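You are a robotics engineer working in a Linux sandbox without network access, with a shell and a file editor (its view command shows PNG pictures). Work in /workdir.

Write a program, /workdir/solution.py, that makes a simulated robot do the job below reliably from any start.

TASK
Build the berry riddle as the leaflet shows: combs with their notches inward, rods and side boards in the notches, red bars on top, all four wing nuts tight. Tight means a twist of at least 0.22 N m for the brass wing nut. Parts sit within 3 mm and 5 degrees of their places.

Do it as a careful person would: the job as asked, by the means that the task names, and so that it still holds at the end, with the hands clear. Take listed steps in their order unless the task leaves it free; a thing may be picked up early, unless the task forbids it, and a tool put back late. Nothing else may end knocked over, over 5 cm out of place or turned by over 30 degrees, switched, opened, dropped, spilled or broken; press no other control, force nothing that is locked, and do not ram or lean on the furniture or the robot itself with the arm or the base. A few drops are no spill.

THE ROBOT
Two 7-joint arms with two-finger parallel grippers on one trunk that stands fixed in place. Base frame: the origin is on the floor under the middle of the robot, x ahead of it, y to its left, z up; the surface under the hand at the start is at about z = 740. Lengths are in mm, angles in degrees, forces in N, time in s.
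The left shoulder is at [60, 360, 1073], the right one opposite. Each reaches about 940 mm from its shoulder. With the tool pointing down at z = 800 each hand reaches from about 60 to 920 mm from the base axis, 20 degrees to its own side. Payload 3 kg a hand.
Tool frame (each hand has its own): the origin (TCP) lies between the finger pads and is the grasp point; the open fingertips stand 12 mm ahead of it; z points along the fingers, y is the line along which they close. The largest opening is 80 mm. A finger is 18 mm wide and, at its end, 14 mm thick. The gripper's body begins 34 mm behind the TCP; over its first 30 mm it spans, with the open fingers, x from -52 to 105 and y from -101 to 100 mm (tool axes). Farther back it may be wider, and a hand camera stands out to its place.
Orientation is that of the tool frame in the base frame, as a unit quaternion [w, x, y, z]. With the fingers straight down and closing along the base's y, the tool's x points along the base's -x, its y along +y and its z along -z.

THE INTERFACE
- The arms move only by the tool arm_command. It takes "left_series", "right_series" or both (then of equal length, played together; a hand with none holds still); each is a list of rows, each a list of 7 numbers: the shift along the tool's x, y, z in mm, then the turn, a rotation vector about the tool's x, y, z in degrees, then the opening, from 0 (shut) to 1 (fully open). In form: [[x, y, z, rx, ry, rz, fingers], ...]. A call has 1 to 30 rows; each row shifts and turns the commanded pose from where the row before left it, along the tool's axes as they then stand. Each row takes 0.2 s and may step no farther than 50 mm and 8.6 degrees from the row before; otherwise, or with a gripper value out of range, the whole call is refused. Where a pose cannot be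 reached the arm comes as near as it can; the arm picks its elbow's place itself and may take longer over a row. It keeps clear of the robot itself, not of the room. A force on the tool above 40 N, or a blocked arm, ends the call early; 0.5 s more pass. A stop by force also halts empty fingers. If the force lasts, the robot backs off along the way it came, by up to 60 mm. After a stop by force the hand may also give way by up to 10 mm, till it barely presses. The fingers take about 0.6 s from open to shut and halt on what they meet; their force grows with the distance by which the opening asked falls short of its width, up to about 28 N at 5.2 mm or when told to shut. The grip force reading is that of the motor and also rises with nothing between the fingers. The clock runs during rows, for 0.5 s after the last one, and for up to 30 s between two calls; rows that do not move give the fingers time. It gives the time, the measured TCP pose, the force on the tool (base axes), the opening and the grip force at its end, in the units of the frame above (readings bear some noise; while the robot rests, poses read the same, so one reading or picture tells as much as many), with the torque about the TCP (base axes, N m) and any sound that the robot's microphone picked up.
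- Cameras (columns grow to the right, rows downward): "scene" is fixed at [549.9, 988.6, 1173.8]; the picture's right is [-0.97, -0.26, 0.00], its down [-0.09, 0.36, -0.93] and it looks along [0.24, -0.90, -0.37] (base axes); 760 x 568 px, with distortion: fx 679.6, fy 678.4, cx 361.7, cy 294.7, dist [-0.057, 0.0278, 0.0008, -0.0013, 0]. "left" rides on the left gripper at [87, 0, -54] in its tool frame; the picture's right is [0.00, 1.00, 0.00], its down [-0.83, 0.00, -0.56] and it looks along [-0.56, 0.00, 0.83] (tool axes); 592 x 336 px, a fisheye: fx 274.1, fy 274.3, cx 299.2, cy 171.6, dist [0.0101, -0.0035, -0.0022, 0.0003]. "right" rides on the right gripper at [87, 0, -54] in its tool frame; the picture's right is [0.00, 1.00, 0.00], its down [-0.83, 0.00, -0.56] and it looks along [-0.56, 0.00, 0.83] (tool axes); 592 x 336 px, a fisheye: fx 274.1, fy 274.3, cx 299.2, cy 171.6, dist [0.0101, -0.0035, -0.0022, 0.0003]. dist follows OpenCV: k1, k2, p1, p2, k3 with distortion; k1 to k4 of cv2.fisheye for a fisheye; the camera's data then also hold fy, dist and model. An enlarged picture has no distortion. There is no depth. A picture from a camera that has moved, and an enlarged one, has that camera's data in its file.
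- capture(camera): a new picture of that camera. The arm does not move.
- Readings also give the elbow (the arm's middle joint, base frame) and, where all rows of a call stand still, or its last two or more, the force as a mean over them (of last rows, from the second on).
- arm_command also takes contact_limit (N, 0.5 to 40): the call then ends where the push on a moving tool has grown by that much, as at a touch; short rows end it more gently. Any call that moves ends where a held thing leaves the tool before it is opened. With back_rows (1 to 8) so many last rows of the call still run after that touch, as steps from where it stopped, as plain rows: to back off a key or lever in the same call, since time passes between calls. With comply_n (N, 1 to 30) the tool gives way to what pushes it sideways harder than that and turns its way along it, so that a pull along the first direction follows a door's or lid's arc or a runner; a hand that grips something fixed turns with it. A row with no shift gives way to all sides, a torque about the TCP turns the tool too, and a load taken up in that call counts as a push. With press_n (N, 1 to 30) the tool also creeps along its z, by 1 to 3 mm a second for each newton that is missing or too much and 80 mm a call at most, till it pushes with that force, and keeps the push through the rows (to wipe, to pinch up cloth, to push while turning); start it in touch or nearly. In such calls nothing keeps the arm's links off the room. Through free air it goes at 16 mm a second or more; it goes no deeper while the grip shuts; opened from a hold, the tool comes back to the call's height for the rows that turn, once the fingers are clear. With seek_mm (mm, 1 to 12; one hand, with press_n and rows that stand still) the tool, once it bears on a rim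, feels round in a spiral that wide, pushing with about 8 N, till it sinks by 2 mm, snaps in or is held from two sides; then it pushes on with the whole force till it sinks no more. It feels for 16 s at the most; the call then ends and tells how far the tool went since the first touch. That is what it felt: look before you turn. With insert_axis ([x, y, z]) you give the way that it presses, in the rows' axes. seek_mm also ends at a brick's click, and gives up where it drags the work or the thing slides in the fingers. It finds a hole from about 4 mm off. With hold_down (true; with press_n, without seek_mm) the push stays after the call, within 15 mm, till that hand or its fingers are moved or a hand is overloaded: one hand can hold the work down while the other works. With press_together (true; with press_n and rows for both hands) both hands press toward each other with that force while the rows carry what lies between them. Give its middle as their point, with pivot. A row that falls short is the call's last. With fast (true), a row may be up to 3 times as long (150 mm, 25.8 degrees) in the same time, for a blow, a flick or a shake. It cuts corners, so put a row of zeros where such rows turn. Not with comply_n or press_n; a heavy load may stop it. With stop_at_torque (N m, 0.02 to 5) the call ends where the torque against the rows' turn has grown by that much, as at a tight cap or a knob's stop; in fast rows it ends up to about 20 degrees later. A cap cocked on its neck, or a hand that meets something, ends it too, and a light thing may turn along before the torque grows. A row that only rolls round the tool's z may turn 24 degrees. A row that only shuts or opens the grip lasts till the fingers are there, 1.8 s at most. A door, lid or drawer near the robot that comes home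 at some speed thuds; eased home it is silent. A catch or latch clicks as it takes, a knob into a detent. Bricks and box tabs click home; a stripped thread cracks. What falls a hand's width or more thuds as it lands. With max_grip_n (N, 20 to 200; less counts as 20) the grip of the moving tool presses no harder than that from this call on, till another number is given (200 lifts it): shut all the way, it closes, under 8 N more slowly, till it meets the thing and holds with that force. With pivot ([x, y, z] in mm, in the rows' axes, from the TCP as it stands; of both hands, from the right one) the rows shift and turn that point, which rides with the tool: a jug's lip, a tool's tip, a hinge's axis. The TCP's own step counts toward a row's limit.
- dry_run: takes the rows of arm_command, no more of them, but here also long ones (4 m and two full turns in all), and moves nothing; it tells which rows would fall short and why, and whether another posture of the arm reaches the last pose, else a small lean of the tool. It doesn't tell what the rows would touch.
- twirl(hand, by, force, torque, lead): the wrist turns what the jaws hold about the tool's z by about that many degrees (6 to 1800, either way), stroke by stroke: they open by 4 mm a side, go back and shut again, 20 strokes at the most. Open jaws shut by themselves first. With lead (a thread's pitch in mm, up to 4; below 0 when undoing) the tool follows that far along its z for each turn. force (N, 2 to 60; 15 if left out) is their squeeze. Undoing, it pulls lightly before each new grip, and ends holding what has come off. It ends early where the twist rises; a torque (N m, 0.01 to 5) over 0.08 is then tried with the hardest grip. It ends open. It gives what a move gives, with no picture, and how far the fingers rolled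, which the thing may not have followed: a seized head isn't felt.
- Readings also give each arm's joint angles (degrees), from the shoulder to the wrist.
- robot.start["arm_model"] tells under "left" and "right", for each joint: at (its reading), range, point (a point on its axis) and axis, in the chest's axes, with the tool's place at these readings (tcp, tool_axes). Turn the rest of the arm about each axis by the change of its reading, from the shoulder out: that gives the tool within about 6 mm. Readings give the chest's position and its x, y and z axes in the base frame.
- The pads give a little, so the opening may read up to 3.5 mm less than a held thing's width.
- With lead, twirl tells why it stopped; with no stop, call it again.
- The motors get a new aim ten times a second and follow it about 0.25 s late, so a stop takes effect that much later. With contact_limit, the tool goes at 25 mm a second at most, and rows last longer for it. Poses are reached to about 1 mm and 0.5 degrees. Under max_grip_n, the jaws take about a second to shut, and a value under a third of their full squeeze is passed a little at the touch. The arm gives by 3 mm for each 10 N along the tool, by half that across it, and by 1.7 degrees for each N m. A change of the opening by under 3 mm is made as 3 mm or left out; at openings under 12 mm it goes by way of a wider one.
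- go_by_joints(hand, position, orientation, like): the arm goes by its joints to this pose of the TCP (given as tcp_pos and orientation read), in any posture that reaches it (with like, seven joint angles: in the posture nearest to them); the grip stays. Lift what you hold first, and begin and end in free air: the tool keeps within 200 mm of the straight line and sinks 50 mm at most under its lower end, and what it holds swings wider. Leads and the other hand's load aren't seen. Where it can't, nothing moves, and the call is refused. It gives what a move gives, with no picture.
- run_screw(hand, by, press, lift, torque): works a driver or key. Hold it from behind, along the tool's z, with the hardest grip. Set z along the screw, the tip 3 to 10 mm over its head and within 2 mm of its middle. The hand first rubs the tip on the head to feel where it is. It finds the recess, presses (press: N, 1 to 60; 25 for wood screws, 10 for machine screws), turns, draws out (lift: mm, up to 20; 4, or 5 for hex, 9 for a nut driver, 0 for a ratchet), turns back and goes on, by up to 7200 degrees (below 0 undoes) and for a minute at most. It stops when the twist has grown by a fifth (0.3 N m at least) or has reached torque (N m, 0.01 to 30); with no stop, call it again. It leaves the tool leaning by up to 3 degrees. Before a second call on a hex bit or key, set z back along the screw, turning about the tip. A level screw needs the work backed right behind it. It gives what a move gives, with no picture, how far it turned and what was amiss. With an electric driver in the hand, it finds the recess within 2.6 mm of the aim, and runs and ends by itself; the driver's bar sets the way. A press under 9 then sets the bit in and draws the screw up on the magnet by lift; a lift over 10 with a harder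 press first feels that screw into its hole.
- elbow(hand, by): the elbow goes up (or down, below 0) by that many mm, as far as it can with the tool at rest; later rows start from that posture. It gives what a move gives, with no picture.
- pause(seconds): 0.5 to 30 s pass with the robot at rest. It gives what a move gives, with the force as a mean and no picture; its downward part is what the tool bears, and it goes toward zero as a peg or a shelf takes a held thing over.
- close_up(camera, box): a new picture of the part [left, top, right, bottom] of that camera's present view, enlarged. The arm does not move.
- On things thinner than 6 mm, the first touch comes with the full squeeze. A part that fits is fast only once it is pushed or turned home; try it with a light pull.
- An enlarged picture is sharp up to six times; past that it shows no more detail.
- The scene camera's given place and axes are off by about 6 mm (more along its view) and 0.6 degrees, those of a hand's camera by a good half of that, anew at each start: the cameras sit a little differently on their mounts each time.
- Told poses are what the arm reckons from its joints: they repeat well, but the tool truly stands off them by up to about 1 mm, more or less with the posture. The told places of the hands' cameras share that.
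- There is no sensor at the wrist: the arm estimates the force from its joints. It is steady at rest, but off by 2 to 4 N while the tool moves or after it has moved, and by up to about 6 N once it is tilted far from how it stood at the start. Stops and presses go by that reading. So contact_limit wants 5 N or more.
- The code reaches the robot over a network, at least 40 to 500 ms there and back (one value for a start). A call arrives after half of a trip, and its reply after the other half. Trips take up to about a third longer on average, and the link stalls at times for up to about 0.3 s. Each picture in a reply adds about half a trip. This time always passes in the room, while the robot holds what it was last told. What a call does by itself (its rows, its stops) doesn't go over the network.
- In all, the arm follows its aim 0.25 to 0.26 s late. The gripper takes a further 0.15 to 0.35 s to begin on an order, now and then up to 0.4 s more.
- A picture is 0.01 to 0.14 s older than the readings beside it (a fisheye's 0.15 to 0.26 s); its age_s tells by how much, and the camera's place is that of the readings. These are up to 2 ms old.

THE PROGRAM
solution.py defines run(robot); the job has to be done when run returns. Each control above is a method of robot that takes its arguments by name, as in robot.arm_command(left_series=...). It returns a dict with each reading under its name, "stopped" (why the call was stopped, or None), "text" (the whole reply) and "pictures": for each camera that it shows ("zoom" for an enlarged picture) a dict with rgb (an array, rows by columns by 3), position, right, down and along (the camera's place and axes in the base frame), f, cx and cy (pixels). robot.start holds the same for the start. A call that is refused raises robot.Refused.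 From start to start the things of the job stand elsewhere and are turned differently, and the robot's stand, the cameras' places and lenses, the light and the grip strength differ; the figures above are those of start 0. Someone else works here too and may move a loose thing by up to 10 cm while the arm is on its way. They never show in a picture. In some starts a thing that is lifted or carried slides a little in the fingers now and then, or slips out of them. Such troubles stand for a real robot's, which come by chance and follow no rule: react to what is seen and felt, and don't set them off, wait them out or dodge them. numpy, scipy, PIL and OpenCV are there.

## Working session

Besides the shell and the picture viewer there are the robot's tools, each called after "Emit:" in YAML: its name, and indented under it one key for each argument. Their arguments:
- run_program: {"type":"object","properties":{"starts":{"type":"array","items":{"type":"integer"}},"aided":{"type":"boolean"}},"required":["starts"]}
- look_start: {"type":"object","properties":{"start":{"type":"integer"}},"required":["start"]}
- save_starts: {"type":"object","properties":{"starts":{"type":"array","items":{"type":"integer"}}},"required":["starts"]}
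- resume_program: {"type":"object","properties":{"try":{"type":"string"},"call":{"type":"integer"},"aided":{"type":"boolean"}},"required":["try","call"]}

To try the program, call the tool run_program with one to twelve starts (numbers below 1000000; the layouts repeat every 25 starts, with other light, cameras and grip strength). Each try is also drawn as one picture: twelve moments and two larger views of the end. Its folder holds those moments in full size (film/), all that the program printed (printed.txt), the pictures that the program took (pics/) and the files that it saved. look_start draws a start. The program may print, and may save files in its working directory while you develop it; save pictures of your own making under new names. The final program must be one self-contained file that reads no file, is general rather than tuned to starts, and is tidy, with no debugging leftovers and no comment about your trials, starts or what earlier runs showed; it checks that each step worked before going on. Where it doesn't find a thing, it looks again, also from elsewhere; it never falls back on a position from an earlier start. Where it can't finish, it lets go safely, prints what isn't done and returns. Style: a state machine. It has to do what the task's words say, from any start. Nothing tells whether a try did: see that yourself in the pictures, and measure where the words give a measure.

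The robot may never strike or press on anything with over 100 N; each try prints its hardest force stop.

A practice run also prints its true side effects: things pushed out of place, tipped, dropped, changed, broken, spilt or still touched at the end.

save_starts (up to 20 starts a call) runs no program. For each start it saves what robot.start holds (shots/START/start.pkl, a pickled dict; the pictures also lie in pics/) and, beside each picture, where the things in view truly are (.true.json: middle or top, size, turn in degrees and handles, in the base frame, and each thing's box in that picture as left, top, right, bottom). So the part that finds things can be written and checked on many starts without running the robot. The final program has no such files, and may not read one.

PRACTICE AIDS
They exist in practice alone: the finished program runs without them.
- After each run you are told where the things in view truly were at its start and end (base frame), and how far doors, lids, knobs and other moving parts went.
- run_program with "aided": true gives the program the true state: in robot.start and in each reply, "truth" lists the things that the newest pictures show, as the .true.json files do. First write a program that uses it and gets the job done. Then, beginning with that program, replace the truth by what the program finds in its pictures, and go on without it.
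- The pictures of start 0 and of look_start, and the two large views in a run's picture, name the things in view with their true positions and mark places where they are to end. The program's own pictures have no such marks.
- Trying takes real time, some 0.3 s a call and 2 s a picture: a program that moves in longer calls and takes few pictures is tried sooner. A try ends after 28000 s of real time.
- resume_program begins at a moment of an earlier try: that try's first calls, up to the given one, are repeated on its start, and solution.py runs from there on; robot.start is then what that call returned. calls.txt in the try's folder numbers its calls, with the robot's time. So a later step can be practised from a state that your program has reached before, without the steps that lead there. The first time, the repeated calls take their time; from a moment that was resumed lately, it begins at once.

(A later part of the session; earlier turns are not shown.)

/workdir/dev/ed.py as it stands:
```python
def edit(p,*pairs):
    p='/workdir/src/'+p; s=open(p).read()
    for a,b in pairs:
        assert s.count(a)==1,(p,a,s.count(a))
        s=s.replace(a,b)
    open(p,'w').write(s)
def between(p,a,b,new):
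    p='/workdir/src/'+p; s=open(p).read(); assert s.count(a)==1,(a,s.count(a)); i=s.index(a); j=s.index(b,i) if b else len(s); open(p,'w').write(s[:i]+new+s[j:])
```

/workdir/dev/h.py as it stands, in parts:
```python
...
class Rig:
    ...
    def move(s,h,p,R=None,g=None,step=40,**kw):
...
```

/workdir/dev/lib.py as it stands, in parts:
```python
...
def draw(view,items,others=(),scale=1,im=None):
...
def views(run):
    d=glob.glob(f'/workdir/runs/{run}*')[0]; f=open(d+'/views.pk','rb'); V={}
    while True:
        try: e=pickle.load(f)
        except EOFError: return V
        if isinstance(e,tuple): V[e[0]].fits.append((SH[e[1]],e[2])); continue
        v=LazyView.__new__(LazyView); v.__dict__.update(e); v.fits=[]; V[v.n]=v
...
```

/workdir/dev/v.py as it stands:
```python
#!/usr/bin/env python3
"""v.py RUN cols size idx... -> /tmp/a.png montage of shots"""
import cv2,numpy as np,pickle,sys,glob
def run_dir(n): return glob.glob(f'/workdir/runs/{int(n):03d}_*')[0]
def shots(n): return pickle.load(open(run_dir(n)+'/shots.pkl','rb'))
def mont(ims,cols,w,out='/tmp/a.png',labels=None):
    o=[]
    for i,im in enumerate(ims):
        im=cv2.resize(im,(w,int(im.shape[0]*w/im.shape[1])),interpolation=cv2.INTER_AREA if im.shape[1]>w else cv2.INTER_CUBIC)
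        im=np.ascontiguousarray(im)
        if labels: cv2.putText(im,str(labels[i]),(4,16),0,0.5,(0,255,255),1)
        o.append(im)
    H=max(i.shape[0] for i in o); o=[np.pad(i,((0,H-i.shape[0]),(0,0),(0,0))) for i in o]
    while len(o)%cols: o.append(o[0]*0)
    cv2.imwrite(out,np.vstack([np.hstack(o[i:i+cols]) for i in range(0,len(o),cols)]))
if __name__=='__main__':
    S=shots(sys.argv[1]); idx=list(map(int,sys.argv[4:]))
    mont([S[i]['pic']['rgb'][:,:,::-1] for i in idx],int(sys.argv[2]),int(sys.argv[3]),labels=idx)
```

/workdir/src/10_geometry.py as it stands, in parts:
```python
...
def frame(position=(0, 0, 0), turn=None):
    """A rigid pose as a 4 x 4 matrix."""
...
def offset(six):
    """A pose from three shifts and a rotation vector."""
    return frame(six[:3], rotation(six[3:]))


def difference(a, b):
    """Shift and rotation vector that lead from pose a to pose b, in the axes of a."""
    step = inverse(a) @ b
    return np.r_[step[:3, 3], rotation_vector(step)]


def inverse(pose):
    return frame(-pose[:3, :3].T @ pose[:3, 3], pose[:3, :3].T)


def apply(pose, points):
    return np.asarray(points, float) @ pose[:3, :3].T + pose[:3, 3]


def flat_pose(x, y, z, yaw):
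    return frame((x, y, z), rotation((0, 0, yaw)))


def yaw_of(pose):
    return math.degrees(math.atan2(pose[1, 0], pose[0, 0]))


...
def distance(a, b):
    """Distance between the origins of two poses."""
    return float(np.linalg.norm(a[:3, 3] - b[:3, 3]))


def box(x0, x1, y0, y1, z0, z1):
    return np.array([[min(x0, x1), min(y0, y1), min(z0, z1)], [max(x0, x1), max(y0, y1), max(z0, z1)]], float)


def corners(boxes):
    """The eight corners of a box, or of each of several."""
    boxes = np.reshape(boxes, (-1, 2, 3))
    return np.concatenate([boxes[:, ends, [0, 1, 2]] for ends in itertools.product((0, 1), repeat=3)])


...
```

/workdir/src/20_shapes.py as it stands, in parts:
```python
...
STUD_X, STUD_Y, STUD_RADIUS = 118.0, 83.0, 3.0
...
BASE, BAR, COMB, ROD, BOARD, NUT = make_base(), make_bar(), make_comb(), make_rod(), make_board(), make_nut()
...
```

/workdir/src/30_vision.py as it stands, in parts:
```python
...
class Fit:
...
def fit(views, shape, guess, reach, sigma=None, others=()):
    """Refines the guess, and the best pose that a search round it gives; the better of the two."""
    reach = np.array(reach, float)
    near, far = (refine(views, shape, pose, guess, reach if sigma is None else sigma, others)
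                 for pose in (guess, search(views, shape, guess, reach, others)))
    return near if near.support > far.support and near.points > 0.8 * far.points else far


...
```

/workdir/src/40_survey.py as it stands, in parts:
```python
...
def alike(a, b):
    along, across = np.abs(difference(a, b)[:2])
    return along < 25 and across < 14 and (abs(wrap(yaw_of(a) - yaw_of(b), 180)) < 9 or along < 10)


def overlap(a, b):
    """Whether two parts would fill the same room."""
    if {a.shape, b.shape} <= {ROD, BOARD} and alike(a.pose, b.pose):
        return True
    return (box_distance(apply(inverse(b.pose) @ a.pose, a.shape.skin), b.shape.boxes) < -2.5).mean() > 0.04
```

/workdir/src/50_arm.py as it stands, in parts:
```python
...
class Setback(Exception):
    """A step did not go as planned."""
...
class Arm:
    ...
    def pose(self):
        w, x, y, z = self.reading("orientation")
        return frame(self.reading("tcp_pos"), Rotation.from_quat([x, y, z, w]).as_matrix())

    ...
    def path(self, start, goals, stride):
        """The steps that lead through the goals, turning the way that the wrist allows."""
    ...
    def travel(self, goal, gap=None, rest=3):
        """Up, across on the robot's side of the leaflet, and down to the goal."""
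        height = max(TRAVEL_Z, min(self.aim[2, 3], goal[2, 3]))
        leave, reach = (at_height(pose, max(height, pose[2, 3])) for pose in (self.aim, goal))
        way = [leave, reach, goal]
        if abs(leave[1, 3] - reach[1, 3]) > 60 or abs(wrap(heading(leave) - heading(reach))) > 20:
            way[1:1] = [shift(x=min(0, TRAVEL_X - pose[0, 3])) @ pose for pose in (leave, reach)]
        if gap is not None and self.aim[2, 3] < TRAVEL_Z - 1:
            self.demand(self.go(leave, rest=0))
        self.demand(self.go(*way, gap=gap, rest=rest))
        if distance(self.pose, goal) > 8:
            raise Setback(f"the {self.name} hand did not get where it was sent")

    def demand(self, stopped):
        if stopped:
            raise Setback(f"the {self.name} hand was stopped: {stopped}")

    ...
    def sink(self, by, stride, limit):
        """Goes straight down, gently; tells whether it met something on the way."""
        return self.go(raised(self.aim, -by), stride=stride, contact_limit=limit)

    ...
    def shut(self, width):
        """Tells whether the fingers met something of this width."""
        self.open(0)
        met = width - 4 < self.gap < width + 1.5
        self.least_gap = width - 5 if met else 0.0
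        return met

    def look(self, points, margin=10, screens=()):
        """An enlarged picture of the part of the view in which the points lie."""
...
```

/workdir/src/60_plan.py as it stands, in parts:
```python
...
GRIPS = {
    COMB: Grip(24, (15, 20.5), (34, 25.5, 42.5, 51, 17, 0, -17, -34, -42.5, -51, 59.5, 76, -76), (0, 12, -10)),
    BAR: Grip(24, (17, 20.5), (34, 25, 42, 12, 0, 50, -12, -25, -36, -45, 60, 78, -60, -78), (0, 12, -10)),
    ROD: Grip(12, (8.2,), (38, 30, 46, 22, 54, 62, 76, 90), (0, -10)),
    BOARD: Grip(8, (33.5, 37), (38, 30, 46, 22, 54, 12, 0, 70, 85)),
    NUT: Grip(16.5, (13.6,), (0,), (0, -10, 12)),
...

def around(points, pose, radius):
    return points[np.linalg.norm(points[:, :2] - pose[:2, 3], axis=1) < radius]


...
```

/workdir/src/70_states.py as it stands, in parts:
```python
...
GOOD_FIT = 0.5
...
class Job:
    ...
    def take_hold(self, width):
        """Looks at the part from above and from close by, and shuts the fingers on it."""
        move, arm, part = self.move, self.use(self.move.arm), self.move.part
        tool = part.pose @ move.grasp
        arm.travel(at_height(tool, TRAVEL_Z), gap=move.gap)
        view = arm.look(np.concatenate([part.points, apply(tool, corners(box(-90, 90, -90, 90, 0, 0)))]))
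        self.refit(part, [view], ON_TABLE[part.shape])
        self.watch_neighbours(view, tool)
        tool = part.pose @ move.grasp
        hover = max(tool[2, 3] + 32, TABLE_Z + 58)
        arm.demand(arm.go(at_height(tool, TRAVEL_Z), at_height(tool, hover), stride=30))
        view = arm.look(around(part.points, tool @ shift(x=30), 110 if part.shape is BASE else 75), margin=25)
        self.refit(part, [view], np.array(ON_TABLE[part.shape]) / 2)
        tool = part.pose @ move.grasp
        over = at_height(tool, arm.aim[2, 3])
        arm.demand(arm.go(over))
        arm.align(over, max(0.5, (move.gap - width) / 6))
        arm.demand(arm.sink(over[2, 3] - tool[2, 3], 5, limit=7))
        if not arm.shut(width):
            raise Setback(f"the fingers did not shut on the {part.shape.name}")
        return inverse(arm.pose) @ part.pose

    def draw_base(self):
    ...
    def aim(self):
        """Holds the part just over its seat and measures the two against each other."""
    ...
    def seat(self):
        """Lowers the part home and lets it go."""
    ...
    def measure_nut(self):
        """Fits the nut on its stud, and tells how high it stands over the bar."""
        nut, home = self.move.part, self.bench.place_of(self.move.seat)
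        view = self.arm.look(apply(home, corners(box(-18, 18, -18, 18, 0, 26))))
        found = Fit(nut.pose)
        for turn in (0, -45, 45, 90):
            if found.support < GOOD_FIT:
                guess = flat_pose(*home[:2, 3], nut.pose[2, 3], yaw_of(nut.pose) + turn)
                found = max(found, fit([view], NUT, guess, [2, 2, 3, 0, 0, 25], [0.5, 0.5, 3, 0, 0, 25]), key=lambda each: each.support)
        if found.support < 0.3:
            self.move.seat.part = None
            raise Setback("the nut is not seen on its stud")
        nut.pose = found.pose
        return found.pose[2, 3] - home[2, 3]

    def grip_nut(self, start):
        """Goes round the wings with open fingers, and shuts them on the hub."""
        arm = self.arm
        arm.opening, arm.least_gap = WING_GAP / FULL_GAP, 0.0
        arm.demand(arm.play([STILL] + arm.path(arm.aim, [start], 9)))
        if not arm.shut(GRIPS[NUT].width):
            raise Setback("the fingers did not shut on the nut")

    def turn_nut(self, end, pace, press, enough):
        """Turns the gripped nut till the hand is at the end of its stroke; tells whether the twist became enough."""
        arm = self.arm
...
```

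View /tmp/a.png

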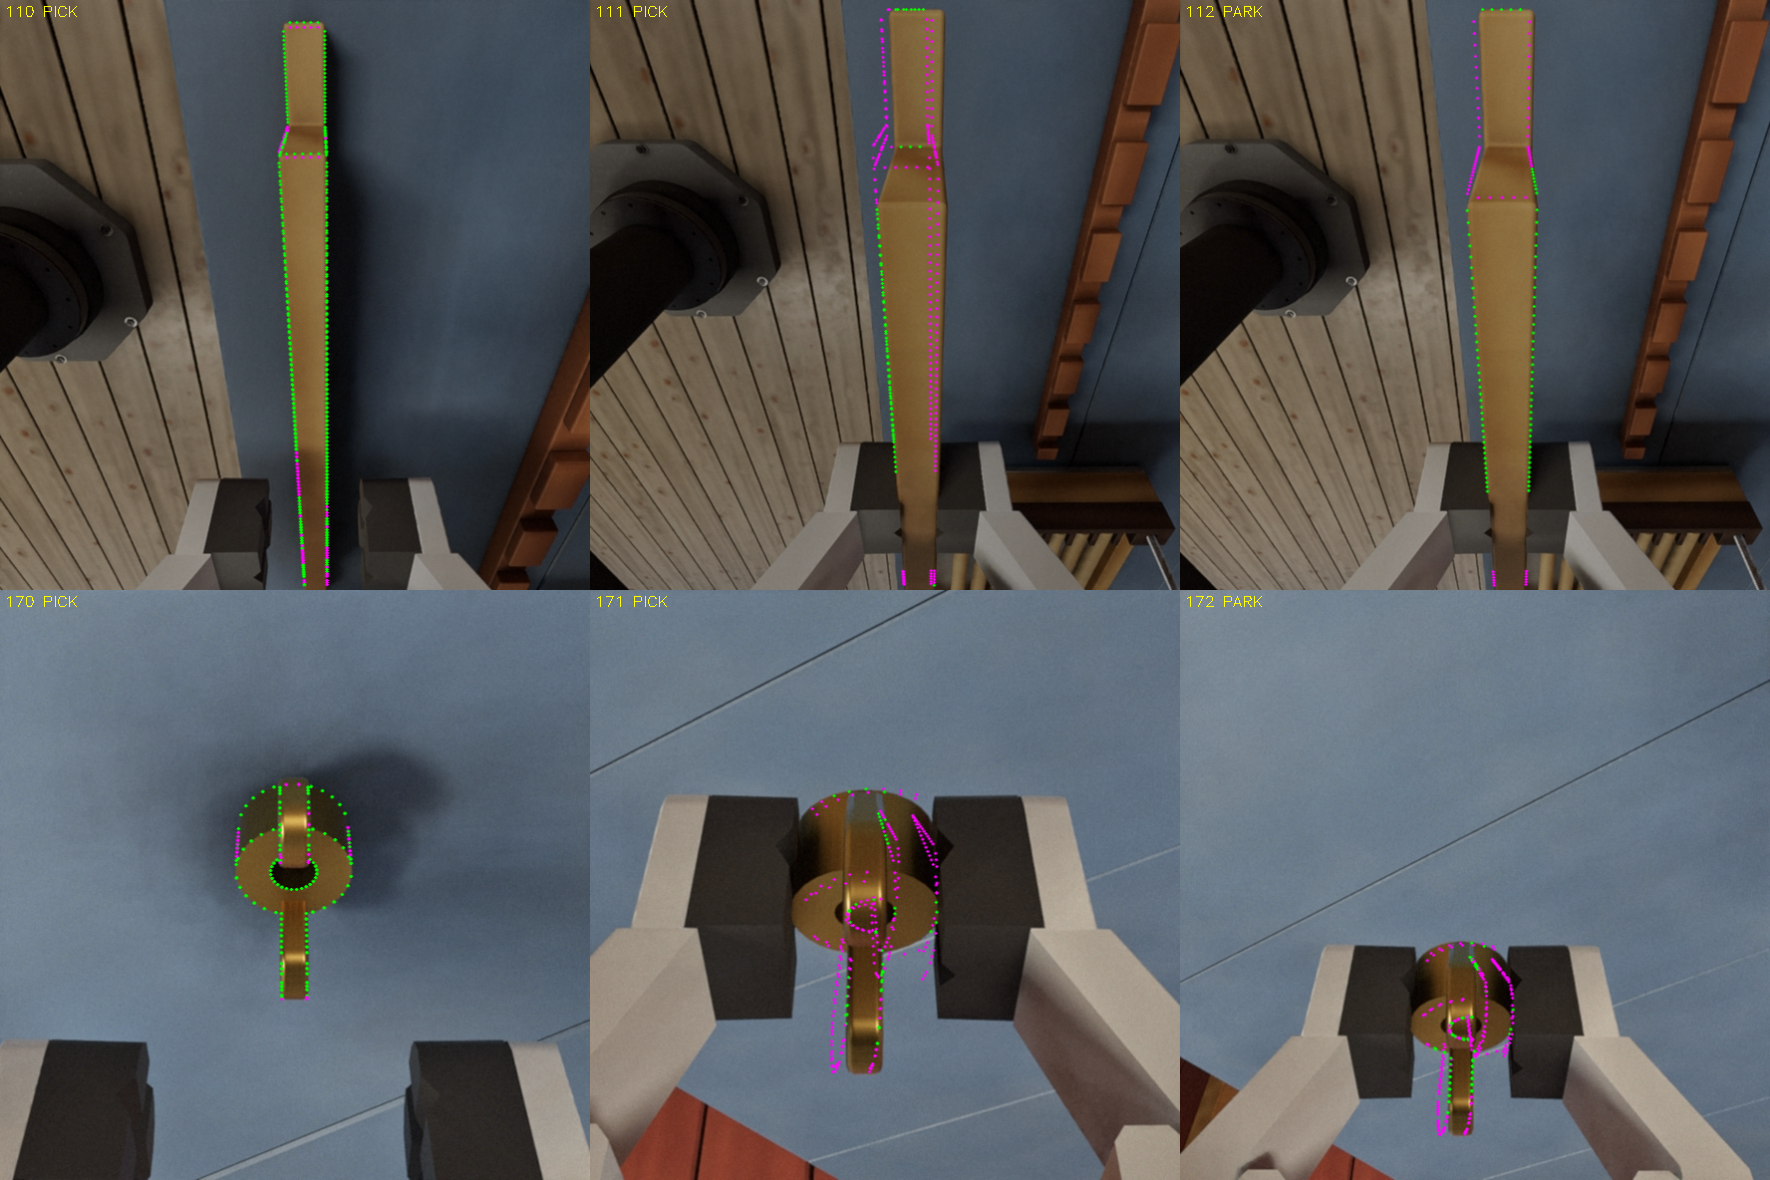

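```bash
cd /workdir && for r in 024_start4 024_start5; do awk '/^TIGHTEN/{p=1} /^CHOOSE/{p=0} p' runs/$r/log.txt | grep -v "turn 22.5\|turn 6" | cut -c1-110; done; grep -n "found" runs/024_start4/log.txt | cut -c1-700; grep -n "stop c" runs/024_start5/log.txt | cut -c1-200
```

```text
TIGHTEN c481 t880 r639
    fit v158 nut s0.58 n101 [ 0.06  0.13 -0.45 -0.    0.    1.05]
    stop c527 stopped in row 4 (right hand): the torque grew by the amount asked; the commanded pose is now th
    opened: twist 0.48 -> 0.14
    fit v159 nut s0.40 n68 [-0.36 -1.04  0.27 -0.   -0.    0.13]
    fit v159 nut s0.22 n32 [ 0.17 -1.09  0.51 -0.   -0.   12.25]
    fit v159 nut s0.27 n48 [-1.04 -0.32  0.41 -0.   -0.   -9.22]
    fit v159 nut s0.24 n42 [ -0.8    0.67   0.6   -0.     0.   -17.93]
TIGHTEN c553 t1029 r772
    fit v166 nut s0.50 n84 [-0.09  0.39 -0.78  0.   -0.    0.84]
    fit v166 nut s0.26 n45 [-0.54 -0.   -0.59 -0.   -0.   17.73]
    fit v166 nut s0.16 n27 [-0.04 -0.14 -0.65 -0.    0.    0.05]
    fit v166 nut s0.22 n39 [ 0.38  0.36 -0.6  -0.    0.   -3.11]
    stop c600 stopped in row 22 (right hand): the torque grew by the amount asked; the commanded pose is now t
    opened: twist 0.6 -> 0.14
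    fit v167 nut s0.47 n79 [ 0.11 -0.3  -0.11 -0.   -0.    0.11]
    fit v167 nut s0.18 n29 [  0.07  -0.14   0.06  -0.    -0.   -15.41]
    fit v167 nut s0.20 n36 [-0.22 -0.    0.12 -0.    0.   22.6 ]
    fit v167 nut s0.19 n32 [-0.19  0.09  0.06  0.    0.    8.54]
TIGHTEN c635 t1192 r955
    fit v174 nut s0.71 n101 [ 0.11 -0.06 -0.69 -0.   -0.   -0.53]
    stop c678 stopped in row 27 (right hand): the torque grew by the amount asked; the commanded pose is now t
    opened: twist 0.52 -> 0.13
    fit v175 nut s0.48 n81 [ 0.03 -0.6  -0.44  0.    0.    0.02]
    fit v175 nut s0.18 n31 [ 0.21 -0.48 -0.27  0.    0.   -3.32]
    fit v175 nut s0.21 n38 [-0.47 -0.23 -0.27  0.   -0.   11.  ]
    fit v175 nut s0.18 n30 [-0.48  0.25 -0.22 -0.    0.   18.86]
TIGHTEN c727 t1377 r1136
    fit v187 nut s0.77 n110 [-0.31 -0.37 -0.32  0.    0.    0.03]
    stop c769 stopped in row 3 (left hand): the torque grew by the amount asked; the commanded pose is now the
    stop c771 stopped in row 11 (left hand): the torque grew by the amount asked; the commanded pose is now th
    opened: twist 0.46 -> 0.01
    fit v188 nut s0.49 n82 [-0.6  -1.55  0.23  0.   -0.    0.29]
    fit v188 nut s0.13 n22 [-0.12  0.99 -3.84 -0.    0.   23.46]
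    fit v188 nut s0.16 n30 [-1.53 -0.56  0.31  0.   -0.   18.39]
    fit v188 nut s0.18 n29 [-1.66  0.58  0.15 -0.   -0.   19.7 ]
TIGHTEN c506 t1044 r581
    fit v159 nut s0.61 n88 [-0.45 -0.41 -0.49  0.    0.   -0.35]
    stop c548 stopped in row 26 (right hand): the torque grew by the amount asked; the commanded pose is now t
    stop c551 stopped in row 4 (right hand): the torque grew by the amount asked; the commanded pose is now th
    opened: twist 0.51 -> -0.13
    fit v160 nut s0.49 n82 [-0.09 -0.72 -0.39 -0.    0.    1.18]
    fit v160 nut s0.18 n26 [ 0.31 -0.63 -0.25  0.    0.    9.38]
    fit v160 nut s0.18 n33 [-0.62 -0.27 -0.24  0.   -0.   14.97]
    fit v160 nut s0.17 n30 [-0.57  0.14 -0.26 -0.   -0.    1.37]
TIGHTEN c577 t1218 r731
    fit v167 nut s0.67 n96 [ 0.65  0.17 -0.61  0.    0.    0.54]
    stop c602 stopped in row 4 (right hand): the torque grew by the amount asked; the commanded pose is now th
    stop c625 stopped in row 7 (right hand): the torque grew by the amount asked; the commanded pose is now th
    stop c627 stopped in row 2 (right hand): the torque grew by the amount asked; the commanded pose is now th
    opened: twist 0.54 -> -0.19
    fit v168 nut s0.48 n80 [ 0.13  0.15  0.02 -0.   -0.    0.03]
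    fit v168 nut s0.19 n33 [-0.06  0.21  0.05 -0.   -0.    0.47]
    fit v168 nut s0.19 n34 [ 0.12  0.23  0.16 -0.    0.   -1.  ]
    fit v168 nut s0.22 n38 [0.17 0.11 0.14 0.   0.   0.34]
TIGHTEN c689 t1475 r958
    fit v187 nut s0.69 n99 [-0.12  0.21 -0.95  0.   -0.   -1.01]
    stop c732 stopped in row 8 (right hand): the torque grew by the amount asked; the commanded pose is now th
    opened: twist 0.63 -> -0.17
    fit v188 nut s0.50 n84 [ 0.09  0.01 -0.4  -0.   -0.    1.52]
    fit v188 nut s0.16 n28 [ 0.08  0.15 -0.42  0.   -0.    0.39]
    fit v188 nut s0.19 n34 [ 0.08 -0.08 -0.42 -0.    0.   -0.63]
    fit v188 nut s0.19 n34 [ 0.06  0.03 -0.3  -0.    0.    0.32]
TIGHTEN c789 t1713 r1173
    fit v203 nut s0.73 n109 [-0.19 -0.58  0.97  0.   -0.   -0.15]
    stop c829 stopped in row 9 (left hand): the torque grew by the amount asked; the commanded pose is now the
    stop c836 stopped in row 3 (left hand): the torque grew by the amount asked; the commanded pose is now the
    opened: twist 0.56 -> -0.01
    fit v204 nut s0.46 n76 [-0.04 -0.02  1.11  0.   -0.    0.7 ]
    fit v204 nut s0.16 n27 [ 0.02 -0.01  1.06  0.   -0.   -5.04]
    fit v204 nut s0.21 n38 [ -0.01   0.03   1.13  -0.    -0.   -20.72]
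    fit v204 nut s0.18 n32 [ 0.06  0.04  1.15 -0.    0.   -7.29]
2:    found base 838 -12 743 y91 t0
9:    found base 832 -12 743 y91 t1
18:    found bar 942 -378 740 y167 t0; bar 796 -299 740 y173 t0; comb 820 -240 740 y-180 t0; comb 820 -240 740 y-180 t0; rod 769 389 758 y0 t0; rod 769 348 758 y-0 t0; rod 769 305 758 y0 t0; rod 769 430 758 y0 t0; rod 769 263 758 y0 t0; rod 769 222 758 y0 t0; rod 769 184 758 y0 t0; board 683 20 740 y81 t0; board 614 -60 740 y100 t0; nut 705 -193 740 y157 t0; nut 642 -319 740 y174 t0; nut 627 -268 740 y19 t0; nut 685 -242 740 y-4 t0
51:!! no way is found to fetch the next part
56:    found bar 795 -299 740 y173 t0; bar 941 -378 740 y166 t0; comb 839 -189 740 y7 t0; comb 820 -241 740 y-180 t0; rod 769 429 758 y0 t0; rod 770 388 758 y-0 t0; rod 770 347 758 y0 t0; rod 770 304 758 y0 t0; rod 770 263 758 y0 t0; board 600 296 740 y90 t0; rod 769 222 758 y0 t0; rod 769 183 758 y0 t0; board 739 -412 740 y-0 t0; nut 704 -193 740 y157 t0; nut 684 -242 740 y-4 t0; nut 626 -268 740 y20 t0; nut 642 -319 740 y174 t0
86:    found bar 941 -378 740 y167 t0; bar 794 -299 740 y173 t0; comb 820 -241 740 y-180 t0; comb 838 -190 740 y7 t0; rod 769 222 758 y-0 t0; rod 769 348 758 y0 t0; board 739 -412 740 y-0 t0; rod 769 263 758 y-0 t0; rod 769 183 758 y0 t0; rod 769 430 758 y0 t0; rod 769 304 758 y0 t0; rod 769 389 758 y0 t0; board 600 296 740 y90 t0; nut 642 -319 740 y-6 t0; nut 620 -197 740 y60 t0; nut 627 -267 740 y18 t0; nut 684 -241 740 y-4 t0
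31:    stop c46 stopped in row 12 (right hand): the force on the tool changed by as much as was asked; the commanded pose now lies on the row's line, as far along as the tool got
62:    stop c84 stopped in row 12 (right hand): the force on the tool changed by as much as was asked; the commanded pose now lies on the row's line, as far along as the tool got
591:    stop c548 stopped in row 26 (right hand): the torque grew by the amount asked; the commanded pose is now the measured one
592:    stop c551 stopped in row 4 (right hand): the torque grew by the amount asked; the commanded pose is now the measured one
629:    stop c602 stopped in row 4 (right hand): the torque grew by the amount asked; the commanded pose is now the measured one
636:    stop c625 stopped in row 7 (right hand): the torque grew by the amount asked; the commanded pose is now the measured one
637:    stop c627 stopped in row 2 (right hand): the torque grew by the amount asked; the commanded pose is now the measured one
670:    stop c654 stopped in row 11 (right hand): the force on the tool changed by as much as was asked; the commanded pose now lies on the row's line, as far along as the tool got
714:    stop c732 stopped in row 8 (right hand): the torque grew by the amount asked; the commanded pose is now the measured one
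754:    stop c779 stopped in row 4 (left hand): the force on the tool changed by as much as was asked; the commanded pose now lies on the row's line, as far along as the tool got
782:    stop c829 stopped in row 9 (left hand): the torque grew by the amount asked; the commanded pose is now the measured one
783:    stop c836 stopped in row 3 (left hand): the torque grew by the amount asked; the commanded pose is now the measured one
```

```bash
cd /workdir && cat > /tmp/t.py <<'E'
from lib import *
V=views('024_start4'); W=views('024_start5')
ims=[draw(v,v.fits[:1]) for v in (V[158],V[159],V[188],W[159],W[160],W[204])]
mont(ims,3,590)
E
./py /tmp/t.py
```

```text
(no output)
```

View /tmp/a.png

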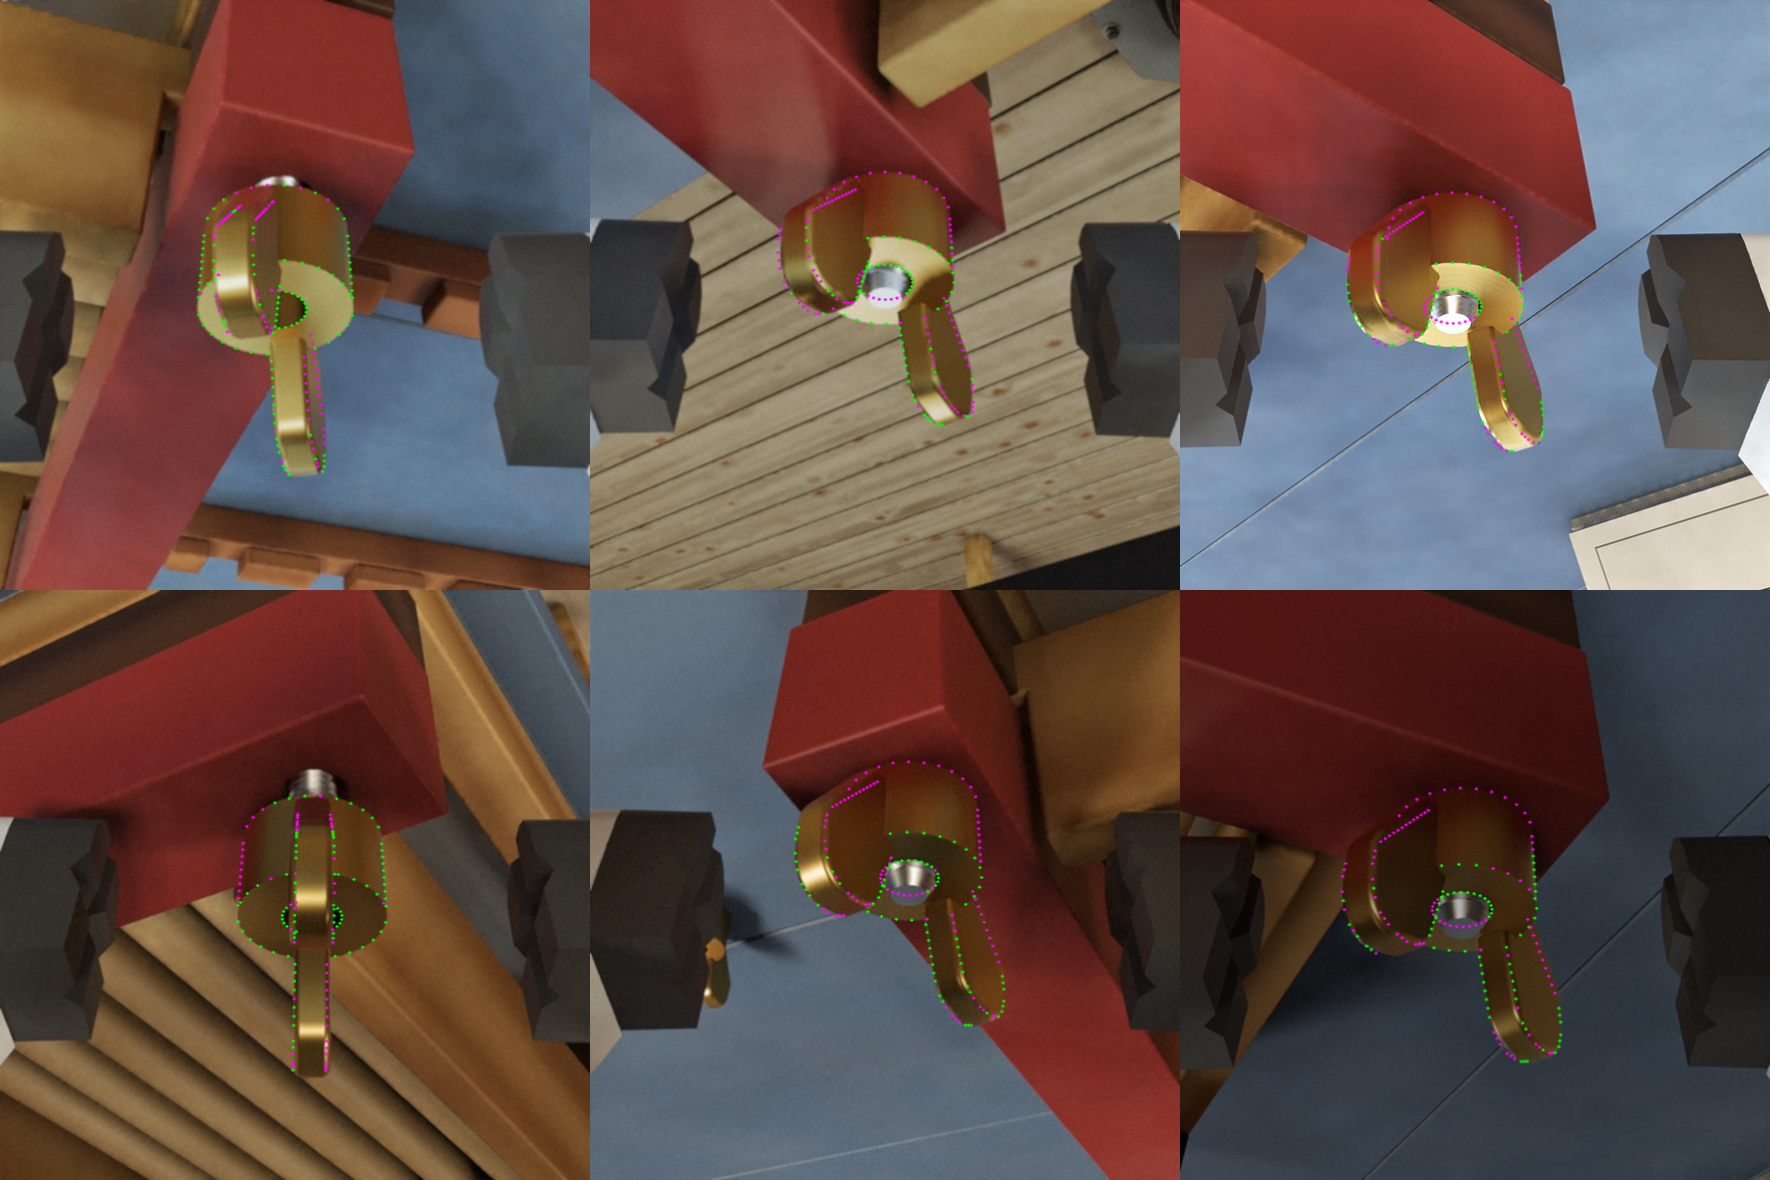

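```bash
cd /workdir && cat > /tmp/e.py <<'E'
import sys; sys.path.insert(0,'dev')
from ed import *
edit('40_survey.py',("if {a.shape, b.shape} <= {ROD, BOARD} and alike(a.pose, b.pose):","if (a.shape is b.shape or {a.shape, b.shape} == {ROD, BOARD}) and alike(a.pose, b.pose):"))
edit('50_arm.py',("""        if distance(self.pose, goal) > 8:
            raise Setback(f"the {self.name} hand did not get where it was sent")
""","""        if distance(self.pose, goal) > 8:
            raise Setback(f"the {self.name} hand did not get where it was sent")
        if rest and distance(self.pose, self.aim) > 1.2:   # after a stop, the robot's aim is known only roughly
            self.aim = frame(self.pose[:3, 3], self.aim[:3, :3])
"""))
edit('70_states.py',("""        arm.demand(arm.sink(over[2, 3] - tool[2, 3], 5, limit=7))
""","""        arm.demand(arm.sink(arm.pose[2, 3] - tool[2, 3], 5, limit=7))
"""),("""        return inverse(arm.pose) @ part.pose
""","""        return centred(inverse(arm.pose) @ part.pose, move.grasp)
"""),
("""        view = self.arm.look(apply(home, corners(box(-18, 18, -18, 18, 0, 26))))
        found = Fit(nut.pose)
        for turn in (0, -45, 45, 90):
            if found.support < GOOD_FIT:
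                guess = flat_pose(*home[:2, 3], nut.pose[2, 3], yaw_of(nut.pose) + turn)
                found = max(found, fit([view], NUT, guess, [2, 2, 3, 0, 0, 25], [0.5, 0.5, 3, 0, 0, 25]), key=lambda each: each.support)
        if found.support < 0.3:
            self.move.seat.part = None
            raise Setback("the nut is not seen on its stud")
        nut.pose = found.pose
        return found.pose[2, 3] - home[2, 3]
""","""        view = self.arm.look(apply(home, corners(box(-18, 18, -18, 18, 0, 26))), margin=45)
        found = Fit(nut.pose, 0.33)
        for turn in (0, -45, 45, 90):
            if found.support < GOOD_FIT:
                guess = flat_pose(*home[:2, 3], nut.pose[2, 3], yaw_of(nut.pose) + turn)
                found = max(found, fit([view], NUT, guess, [2, 2, 3, 0, 0, 25], [0.5, 0.5, 3, 0, 0, 25]), key=lambda each: each.support)
        nut.pose = found.pose
        return found.pose[2, 3] - home[2, 3]
"""),
("""        if not arm.shut(GRIPS[NUT].width):
            raise Setback("the fingers did not shut on the nut")
""","""        if not arm.shut(GRIPS[NUT].width):
            if arm.gap < 2 * STUD_RADIUS + 1:
                self.move.seat.part = None
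            raise Setback("the fingers did not shut on the nut")
"""))
edit('60_plan.py',("""def around(points""",'''def centred(held, grasp):
    """A part's pose in the tool's frame once the fingers have pushed it to their middle and squared it."""
    miss = difference(grasp, inverse(held))
    return inverse(grasp @ offset(miss * [1, 0, 1, 0, 1, 0]))


def around(points'''))
E
python3 /tmp/e.py; dev/build.sh dev/debug.py
```

```text
1929 solution.py
```

Emit:
run_program:
  starts: [6,7,8,9,10,11]

```text
start 6: the program ran to its end; ended at 1635 s after 835 calls; force stops 0; side effects: none; picture: runs/025_start6/film.png
truly, at the start (base frame, mm): riddle base middle [854.0, -8.0, 785.0], turned -91.0 degrees; birch rod middle [798.0, 481.0, 746.0], turned -5.0 degrees; birch rod middle [770.0, 388.0, 758.0], turned 0.0 degrees; birch rod middle [770.0, 347.0, 758.0], turned 0.0 degrees; birch rod middle [770.0, 304.0, 758.0], turned 0.0 degrees; birch rod middle [770.0, 263.0, 758.0], turned 0.0 degrees; birch rod middle [770.0, 222.0, 758.0], turned 0.0 degrees; birch rod middle [770.0, 183.0, 758.0], turned 0.0 degrees; notched comb middle [839.0, -194.0, 750.0], turned -90.0 degrees; side board middle [707.0, -60.0, 759.0], turned -90.0 degrees; clamp bar middle [808.0, -306.0, 753.0], turned -95.0 degrees; notched comb middle [852.0, -245.0, 750.0], turned 91.0 degrees; side board middle [633.0, 19.0, 759.0], turned -86.0 degrees; clamp bar middle [889.0, -396.0, 753.0], turned -72.0 degrees; brass wing nut middle [642.0, -221.0, 750.0], turned 23.0 degrees; brass wing nut middle [705.0, -211.0, 750.0], turned 9.0 degrees
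truly, at the end (base frame, mm): riddle base middle [680.0, 0.0, 785.0], turned -91.0 degrees; birch rod middle [731.0, 0.0, 786.0], turned -90.0 degrees; birch rod middle [697.0, 1.0, 786.0], turned -90.0 degrees; birch rod middle [663.0, 1.0, 786.0], turned -90.0 degrees; birch rod middle [629.0, 2.0, 786.0], turned -90.0 degrees; birch rod middle [714.0, 0.0, 786.0], turned -90.0 degrees; birch rod middle [680.0, 0.0, 786.0], turned 90.0 degrees; birch rod middle [646.0, 1.0, 786.0], turned 90.0 degrees; notched comb middle [679.0, -117.0, 782.0], turned -91.0 degrees; side board middle [614.0, 2.0, 799.0], turned -90.0 degrees; clamp bar middle [679.0, -119.0, 805.0], turned -91.0 degrees; notched comb middle [681.0, 119.0, 782.0], turned 89.0 degrees; side board middle [746.0, 0.0, 799.0], turned 89.0 degrees; clamp bar middle [681.0, 119.0, 805.0], turned -91.0 degrees; brass wing nut middle [599.0, 119.0, 828.0], turned 106.0 degrees; brass wing nut middle [765.0, 117.0, 828.0], turned -22.0 degrees
no way is found to fetch the next part

start 7: the program ran to its end; ended at 957 s after 539 calls; force stops 0; side effects: none; picture: runs/025_start7/film.png
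truly, at the start (base frame, mm): riddle base middle [846.0, -14.0, 785.0], turned -87.0 degrees; birch rod middle [773.0, 470.0, 746.0], turned 6.0 degrees; birch rod middle [770.0, 388.0, 758.0], turned 0.0 degrees; birch rod middle [770.0, 347.0, 758.0], turned 0.0 degrees; birch rod middle [770.0, 304.0, 758.0], turned 0.0 degrees; birch rod middle [781.0, 264.0, 758.0], turned 0.0 degrees; birch rod middle [770.0, 222.0, 758.0], turned 0.0 degrees; birch rod middle [770.0, 183.0, 758.0], turned 0.0 degrees; notched comb middle [814.0, -201.0, 750.0], turned -90.0 degrees; side board middle [607.0, -27.0, 759.0], turned -84.0 degrees; clamp bar middle [854.0, -302.0, 753.0], turned -89.0 degrees; notched comb middle [813.0, -255.0, 750.0], turned 91.0 degrees; side board middle [708.0, -32.0, 759.0], turned -92.0 degrees; clamp bar middle [845.0, -371.0, 753.0], turned -93.0 degrees; brass wing nut middle [678.0, -208.0, 750.0], turned -8.0 degrees; brass wing nut middle [673.0, -273.0, 750.0], turned 22.0 degrees
truly, at the end (base frame, mm): riddle base middle [680.0, 0.0, 785.0], turned -90.0 degrees; birch rod middle [731.0, 0.0, 786.0], turned -90.0 degrees; birch rod middle [680.0, 0.0, 786.0], turned -90.0 degrees; birch rod middle [646.0, 0.0, 786.0], turned -90.0 degrees; birch rod middle [697.0, 0.0, 786.0], turned -90.0 degrees; birch rod middle [663.0, 0.0, 786.0], turned -90.0 degrees; birch rod middle [714.0, 0.0, 786.0], turned 90.0 degrees; birch rod middle [629.0, 0.0, 786.0], turned 90.0 degrees; notched comb middle [680.0, -119.0, 782.0], turned -90.0 degrees; side board middle [746.0, 1.0, 799.0], turned -90.0 degrees; clamp bar middle [737.0, -292.0, 759.0], turned 122.0 degrees; notched comb middle [680.0, 119.0, 782.0], turned 90.0 degrees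; side board middle [614.0, 0.0, 799.0], turned -90.0 degrees; clamp bar middle [680.0, -119.0, 805.0], turned -90.0 degrees; brass wing nut middle [619.0, -196.0, 750.0], turned 61.0 degrees; brass wing nut middle [673.0, -273.0, 750.0], turned 22.0 degrees
PARK: the board met something over the table
APPROACH: the part has slipped out of the left hand
PICK: the part has slipped out of the right hand
no way is found to fetch the next part
no way is found to fetch the next part
no way is found to fetch the next part
Not done: a bar is not in its place.
Not done: a nut is not in its place.
Not done: a nut is not in its place.
Not done: a nut is not in its place.
Not done: a nut is not in its place.

start 8: the program ran to its end; ended at 1385 s after 814 calls; force stops 0; side effects: none; picture: runs/025_start8/film.png
truly, at the start (base frame, mm): riddle base middle [834.0, -7.0, 785.0], turned -83.0 degrees; birch rod middle [772.0, 466.0, 746.0], turned -7.0 degrees; birch rod middle [770.0, 388.0, 758.0], turned 0.0 degrees; birch rod middle [770.0, 347.0, 758.0], turned 0.0 degrees; birch rod middle [770.0, 304.0, 758.0], turned 0.0 degrees; birch rod middle [781.0, 263.0, 758.0], turned 0.0 degrees; birch rod middle [770.0, 222.0, 758.0], turned 0.0 degrees; birch rod middle [770.0, 183.0, 758.0], turned 0.0 degrees; notched comb middle [836.0, -191.0, 750.0], turned -93.0 degrees; side board middle [618.0, -33.0, 759.0], turned -97.0 degrees; clamp bar middle [812.0, -283.0, 753.0], turned -89.0 degrees; notched comb middle [820.0, -241.0, 750.0], turned 90.0 degrees; side board middle [680.0, -38.0, 759.0], turned -94.0 degrees; clamp bar middle [889.0, -335.0, 753.0], turned -86.0 degrees; brass wing nut middle [686.0, -196.0, 750.0], turned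 32.0 degrees; brass wing nut middle [655.0, -272.0, 750.0], turned 19.0 degrees
truly, at the end (base frame, mm): riddle base middle [681.0, -4.0, 785.0], turned -89.0 degrees; birch rod middle [732.0, -4.0, 786.0], turned -89.0 degrees; birch rod middle [698.0, -4.0, 786.0], turned -88.0 degrees; birch rod middle [664.0, -5.0, 786.0], turned -89.0 degrees; birch rod middle [630.0, -6.0, 786.0], turned -88.0 degrees; birch rod middle [715.0, -4.0, 786.0], turned -89.0 degrees; birch rod middle [647.0, -5.0, 786.0], turned 91.0 degrees; birch rod middle [681.0, -5.0, 786.0], turned 91.0 degrees; notched comb middle [684.0, -123.0, 782.0], turned -89.0 degrees; side board middle [747.0, -2.0, 799.0], turned -89.0 degrees; clamp bar middle [684.0, -123.0, 805.0], turned -89.0 degrees; notched comb middle [678.0, 115.0, 782.0], turned 91.0 degrees; side board middle [615.0, -5.0, 799.0], turned -89.0 degrees; clamp bar middle [678.0, 114.0, 805.0], turned -89.0 degrees; brass wing nut middle [762.0, 115.0, 828.0], turned 90.0 degrees; brass wing nut middle [766.0, -121.0, 828.0], turned -28.0 degrees

start 9: the program ran to its end; ended at 1321 s after 754 calls; force stops 0; side effects: none; picture: runs/025_start9/film.png
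truly, at the start (base frame, mm): riddle base middle [801.0, -12.0, 785.0], turned -87.0 degrees; birch rod middle [797.0, 475.0, 746.0], turned -2.0 degrees; birch rod middle [770.0, 388.0, 758.0], turned 0.0 degrees; birch rod middle [770.0, 347.0, 758.0], turned 0.0 degrees; birch rod middle [770.0, 304.0, 758.0], turned 0.0 degrees; birch rod middle [770.0, 263.0, 758.0], turned 0.0 degrees; birch rod middle [770.0, 222.0, 758.0], turned 0.0 degrees; birch rod middle [770.0, 183.0, 758.0], turned 0.0 degrees; notched comb middle [849.0, -183.0, 750.0], turned -85.0 degrees; side board middle [613.0, -117.0, 759.0], turned -88.0 degrees; clamp bar middle [857.0, -295.0, 753.0], turned -84.0 degrees; notched comb middle [820.0, -241.0, 750.0], turned 90.0 degrees; side board middle [648.0, -26.0, 759.0], turned -91.0 degrees; clamp bar middle [807.0, -379.0, 753.0], turned -105.0 degrees; brass wing nut middle [657.0, -210.0, 750.0], turned -4.0 degrees; brass wing nut middle [676.0, -252.0, 750.0], turned -13.0 degrees
truly, at the end (base frame, mm): riddle base middle [680.0, -1.0, 785.0], turned -90.0 degrees; birch rod middle [731.0, -1.0, 786.0], turned -91.0 degrees; birch rod middle [697.0, -2.0, 786.0], turned -91.0 degrees; birch rod middle [663.0, -2.0, 786.0], turned -91.0 degrees; birch rod middle [629.0, -1.0, 786.0], turned -91.0 degrees; birch rod middle [714.0, -2.0, 786.0], turned -90.0 degrees; birch rod middle [646.0, -1.0, 786.0], turned 89.0 degrees; birch rod middle [680.0, -2.0, 786.0], turned 89.0 degrees; notched comb middle [679.0, -120.0, 782.0], turned -90.0 degrees; side board middle [746.0, -2.0, 799.0], turned -91.0 degrees; clamp bar middle [681.0, 117.0, 805.0], turned -90.0 degrees; notched comb middle [681.0, 118.0, 782.0], turned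 90.0 degrees; side board middle [614.0, -1.0, 799.0], turned -91.0 degrees; clamp bar middle [680.0, -120.0, 805.0], turned -91.0 degrees; brass wing nut middle [598.0, 118.0, 828.0], turned 78.0 degrees; brass wing nut middle [763.0, -119.0, 828.0], turned -58.0 degrees
no way is found to fetch the next part
no way is found to fetch the next part
no way is found to fetch the next part
no way is found to fetch the next part
no way is found to fetch the next part
Not done: a nut is not in its place.

start 10: the program ran to its end; ended at 281 s after 78 calls; force stops 0; side effects: none; picture: runs/025_start10/film.png
truly, at the start (base frame, mm): riddle base middle [806.0, -11.0, 785.0], turned -94.0 degrees; birch rod middle [891.0, 463.0, 746.0], turned -21.0 degrees; birch rod middle [770.0, 388.0, 758.0], turned 0.0 degrees; birch rod middle [770.0, 347.0, 758.0], turned 0.0 degrees; birch rod middle [770.0, 304.0, 758.0], turned 0.0 degrees; birch rod middle [770.0, 263.0, 758.0], turned 0.0 degrees; birch rod middle [770.0, 222.0, 758.0], turned 0.0 degrees; birch rod middle [770.0, 183.0, 758.0], turned 0.0 degrees; notched comb middle [844.0, -194.0, 750.0], turned -86.0 degrees; side board middle [624.0, 36.0, 759.0], turned -92.0 degrees; clamp bar middle [856.0, -291.0, 753.0], turned -91.0 degrees; notched comb middle [820.0, -241.0, 750.0], turned 90.0 degrees; side board middle [661.0, -37.0, 759.0], turned -86.0 degrees; clamp bar middle [839.0, -397.0, 753.0], turned -98.0 degrees; brass wing nut middle [620.0, -215.0, 750.0], turned -16.0 degrees; brass wing nut middle [708.0, -283.0, 750.0], turned 7.0 degrees
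truly, at the end (base frame, mm): riddle base middle [806.0, -11.0, 785.0], turned -94.0 degrees; birch rod middle [891.0, 463.0, 746.0], turned -21.0 degrees; birch rod middle [770.0, 388.0, 758.0], turned 0.0 degrees; birch rod middle [770.0, 347.0, 758.0], turned 0.0 degrees; birch rod middle [770.0, 304.0, 758.0], turned 0.0 degrees; birch rod middle [770.0, 263.0, 758.0], turned 0.0 degrees; birch rod middle [770.0, 222.0, 758.0], turned 0.0 degrees; birch rod middle [770.0, 183.0, 758.0], turned 0.0 degrees; notched comb middle [844.0, -194.0, 750.0], turned -86.0 degrees; side board middle [624.0, 36.0, 759.0], turned -92.0 degrees; clamp bar middle [856.0, -291.0, 753.0], turned -91.0 degrees; notched comb middle [820.0, -241.0, 750.0], turned 90.0 degrees; side board middle [661.0, -37.0, 759.0], turned -86.0 degrees; clamp bar middle [839.0, -397.0, 753.0], turned -98.0 degrees; brass wing nut middle [651.0, -221.0, 750.0], turned -60.0 degrees; brass wing nut middle [708.0, -283.0, 750.0], turned 7.0 degrees
no way is found to fetch the next part
no way is found to fetch the next part
no way is found to fetch the next part
no way is found to fetch the next part
Not done: a comb is not in its place.
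Not done: a comb is not in its place.
Not done: a rod is not in its place.
Not done: a rod is not in its place.
Not done: a rod is not in its place.
Not done: a rod is not in its place.
Not done: a rod is not in its place.
Not done: a rod is not in its place.
Not done: a rod is not in its place.
Not done: a board is not in its place.
Not done: a board is not in its place.
Not done: a bar is not in its place.
Not done: a bar is not in its place.
Not done: a nut is not in its place.
Not done: a nut is not in its place.
Not done: a nut is not in its place.
Not done: a nut is not in its place.

start 11: the program ran to its end; ended at 1483 s after 758 calls; force stops 0; side effects: none; picture: runs/025_start11/film.png
truly, at the start (base frame, mm): riddle base middle [830.0, 19.0, 785.0], turned -87.0 degrees; birch rod middle [841.0, 477.0, 746.0], turned 24.0 degrees; birch rod middle [770.0, 388.0, 758.0], turned 0.0 degrees; birch rod middle [770.0, 347.0, 758.0], turned 0.0 degrees; birch rod middle [770.0, 304.0, 758.0], turned 0.0 degrees; birch rod middle [770.0, 263.0, 758.0], turned 0.0 degrees; birch rod middle [770.0, 222.0, 758.0], turned 0.0 degrees; birch rod middle [770.0, 183.0, 758.0], turned 0.0 degrees; notched comb middle [832.0, -189.0, 750.0], turned -82.0 degrees; side board middle [642.0, 26.0, 759.0], turned -86.0 degrees; clamp bar middle [811.0, -291.0, 753.0], turned -86.0 degrees; notched comb middle [820.0, -241.0, 750.0], turned 90.0 degrees; side board middle [695.0, -52.0, 759.0], turned -83.0 degrees; clamp bar middle [820.0, -371.0, 753.0], turned -72.0 degrees; brass wing nut middle [673.0, -225.0, 750.0], turned 18.0 degrees; brass wing nut middle [617.0, -165.0, 750.0], turned 30.0 degrees
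truly, at the end (base frame, mm): riddle base middle [681.0, 1.0, 785.0], turned -90.0 degrees; birch rod middle [714.0, 1.0, 786.0], turned -90.0 degrees; birch rod middle [731.0, 1.0, 786.0], turned -90.0 degrees; birch rod middle [697.0, 2.0, 786.0], turned -90.0 degrees; birch rod middle [663.0, 1.0, 786.0], turned -90.0 degrees; birch rod middle [629.0, 1.0, 786.0], turned -90.0 degrees; birch rod middle [646.0, 0.0, 786.0], turned 90.0 degrees; birch rod middle [680.0, 1.0, 786.0], turned 90.0 degrees; notched comb middle [680.0, -118.0, 782.0], turned -90.0 degrees; side board middle [746.0, 2.0, 799.0], turned -90.0 degrees; clamp bar middle [681.0, -118.0, 805.0], turned -90.0 degrees; notched comb middle [680.0, 120.0, 782.0], turned 90.0 degrees; side board middle [614.0, 1.0, 799.0], turned -90.0 degrees; clamp bar middle [680.0, 120.0, 805.0], turned -90.0 degrees; brass wing nut middle [764.0, -117.0, 828.0], turned 69.0 degrees; brass wing nut middle [597.0, 118.0, 828.0], turned 53.0 degrees
APPROACH: the part has slipped out of the right hand
no way is found to fetch the next part
no way is found to fetch the next part
no way is found to fetch the next part
no way is found to fetch the next part
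no way is found to fetch the next part
Not done: a nut is not in its place.
```

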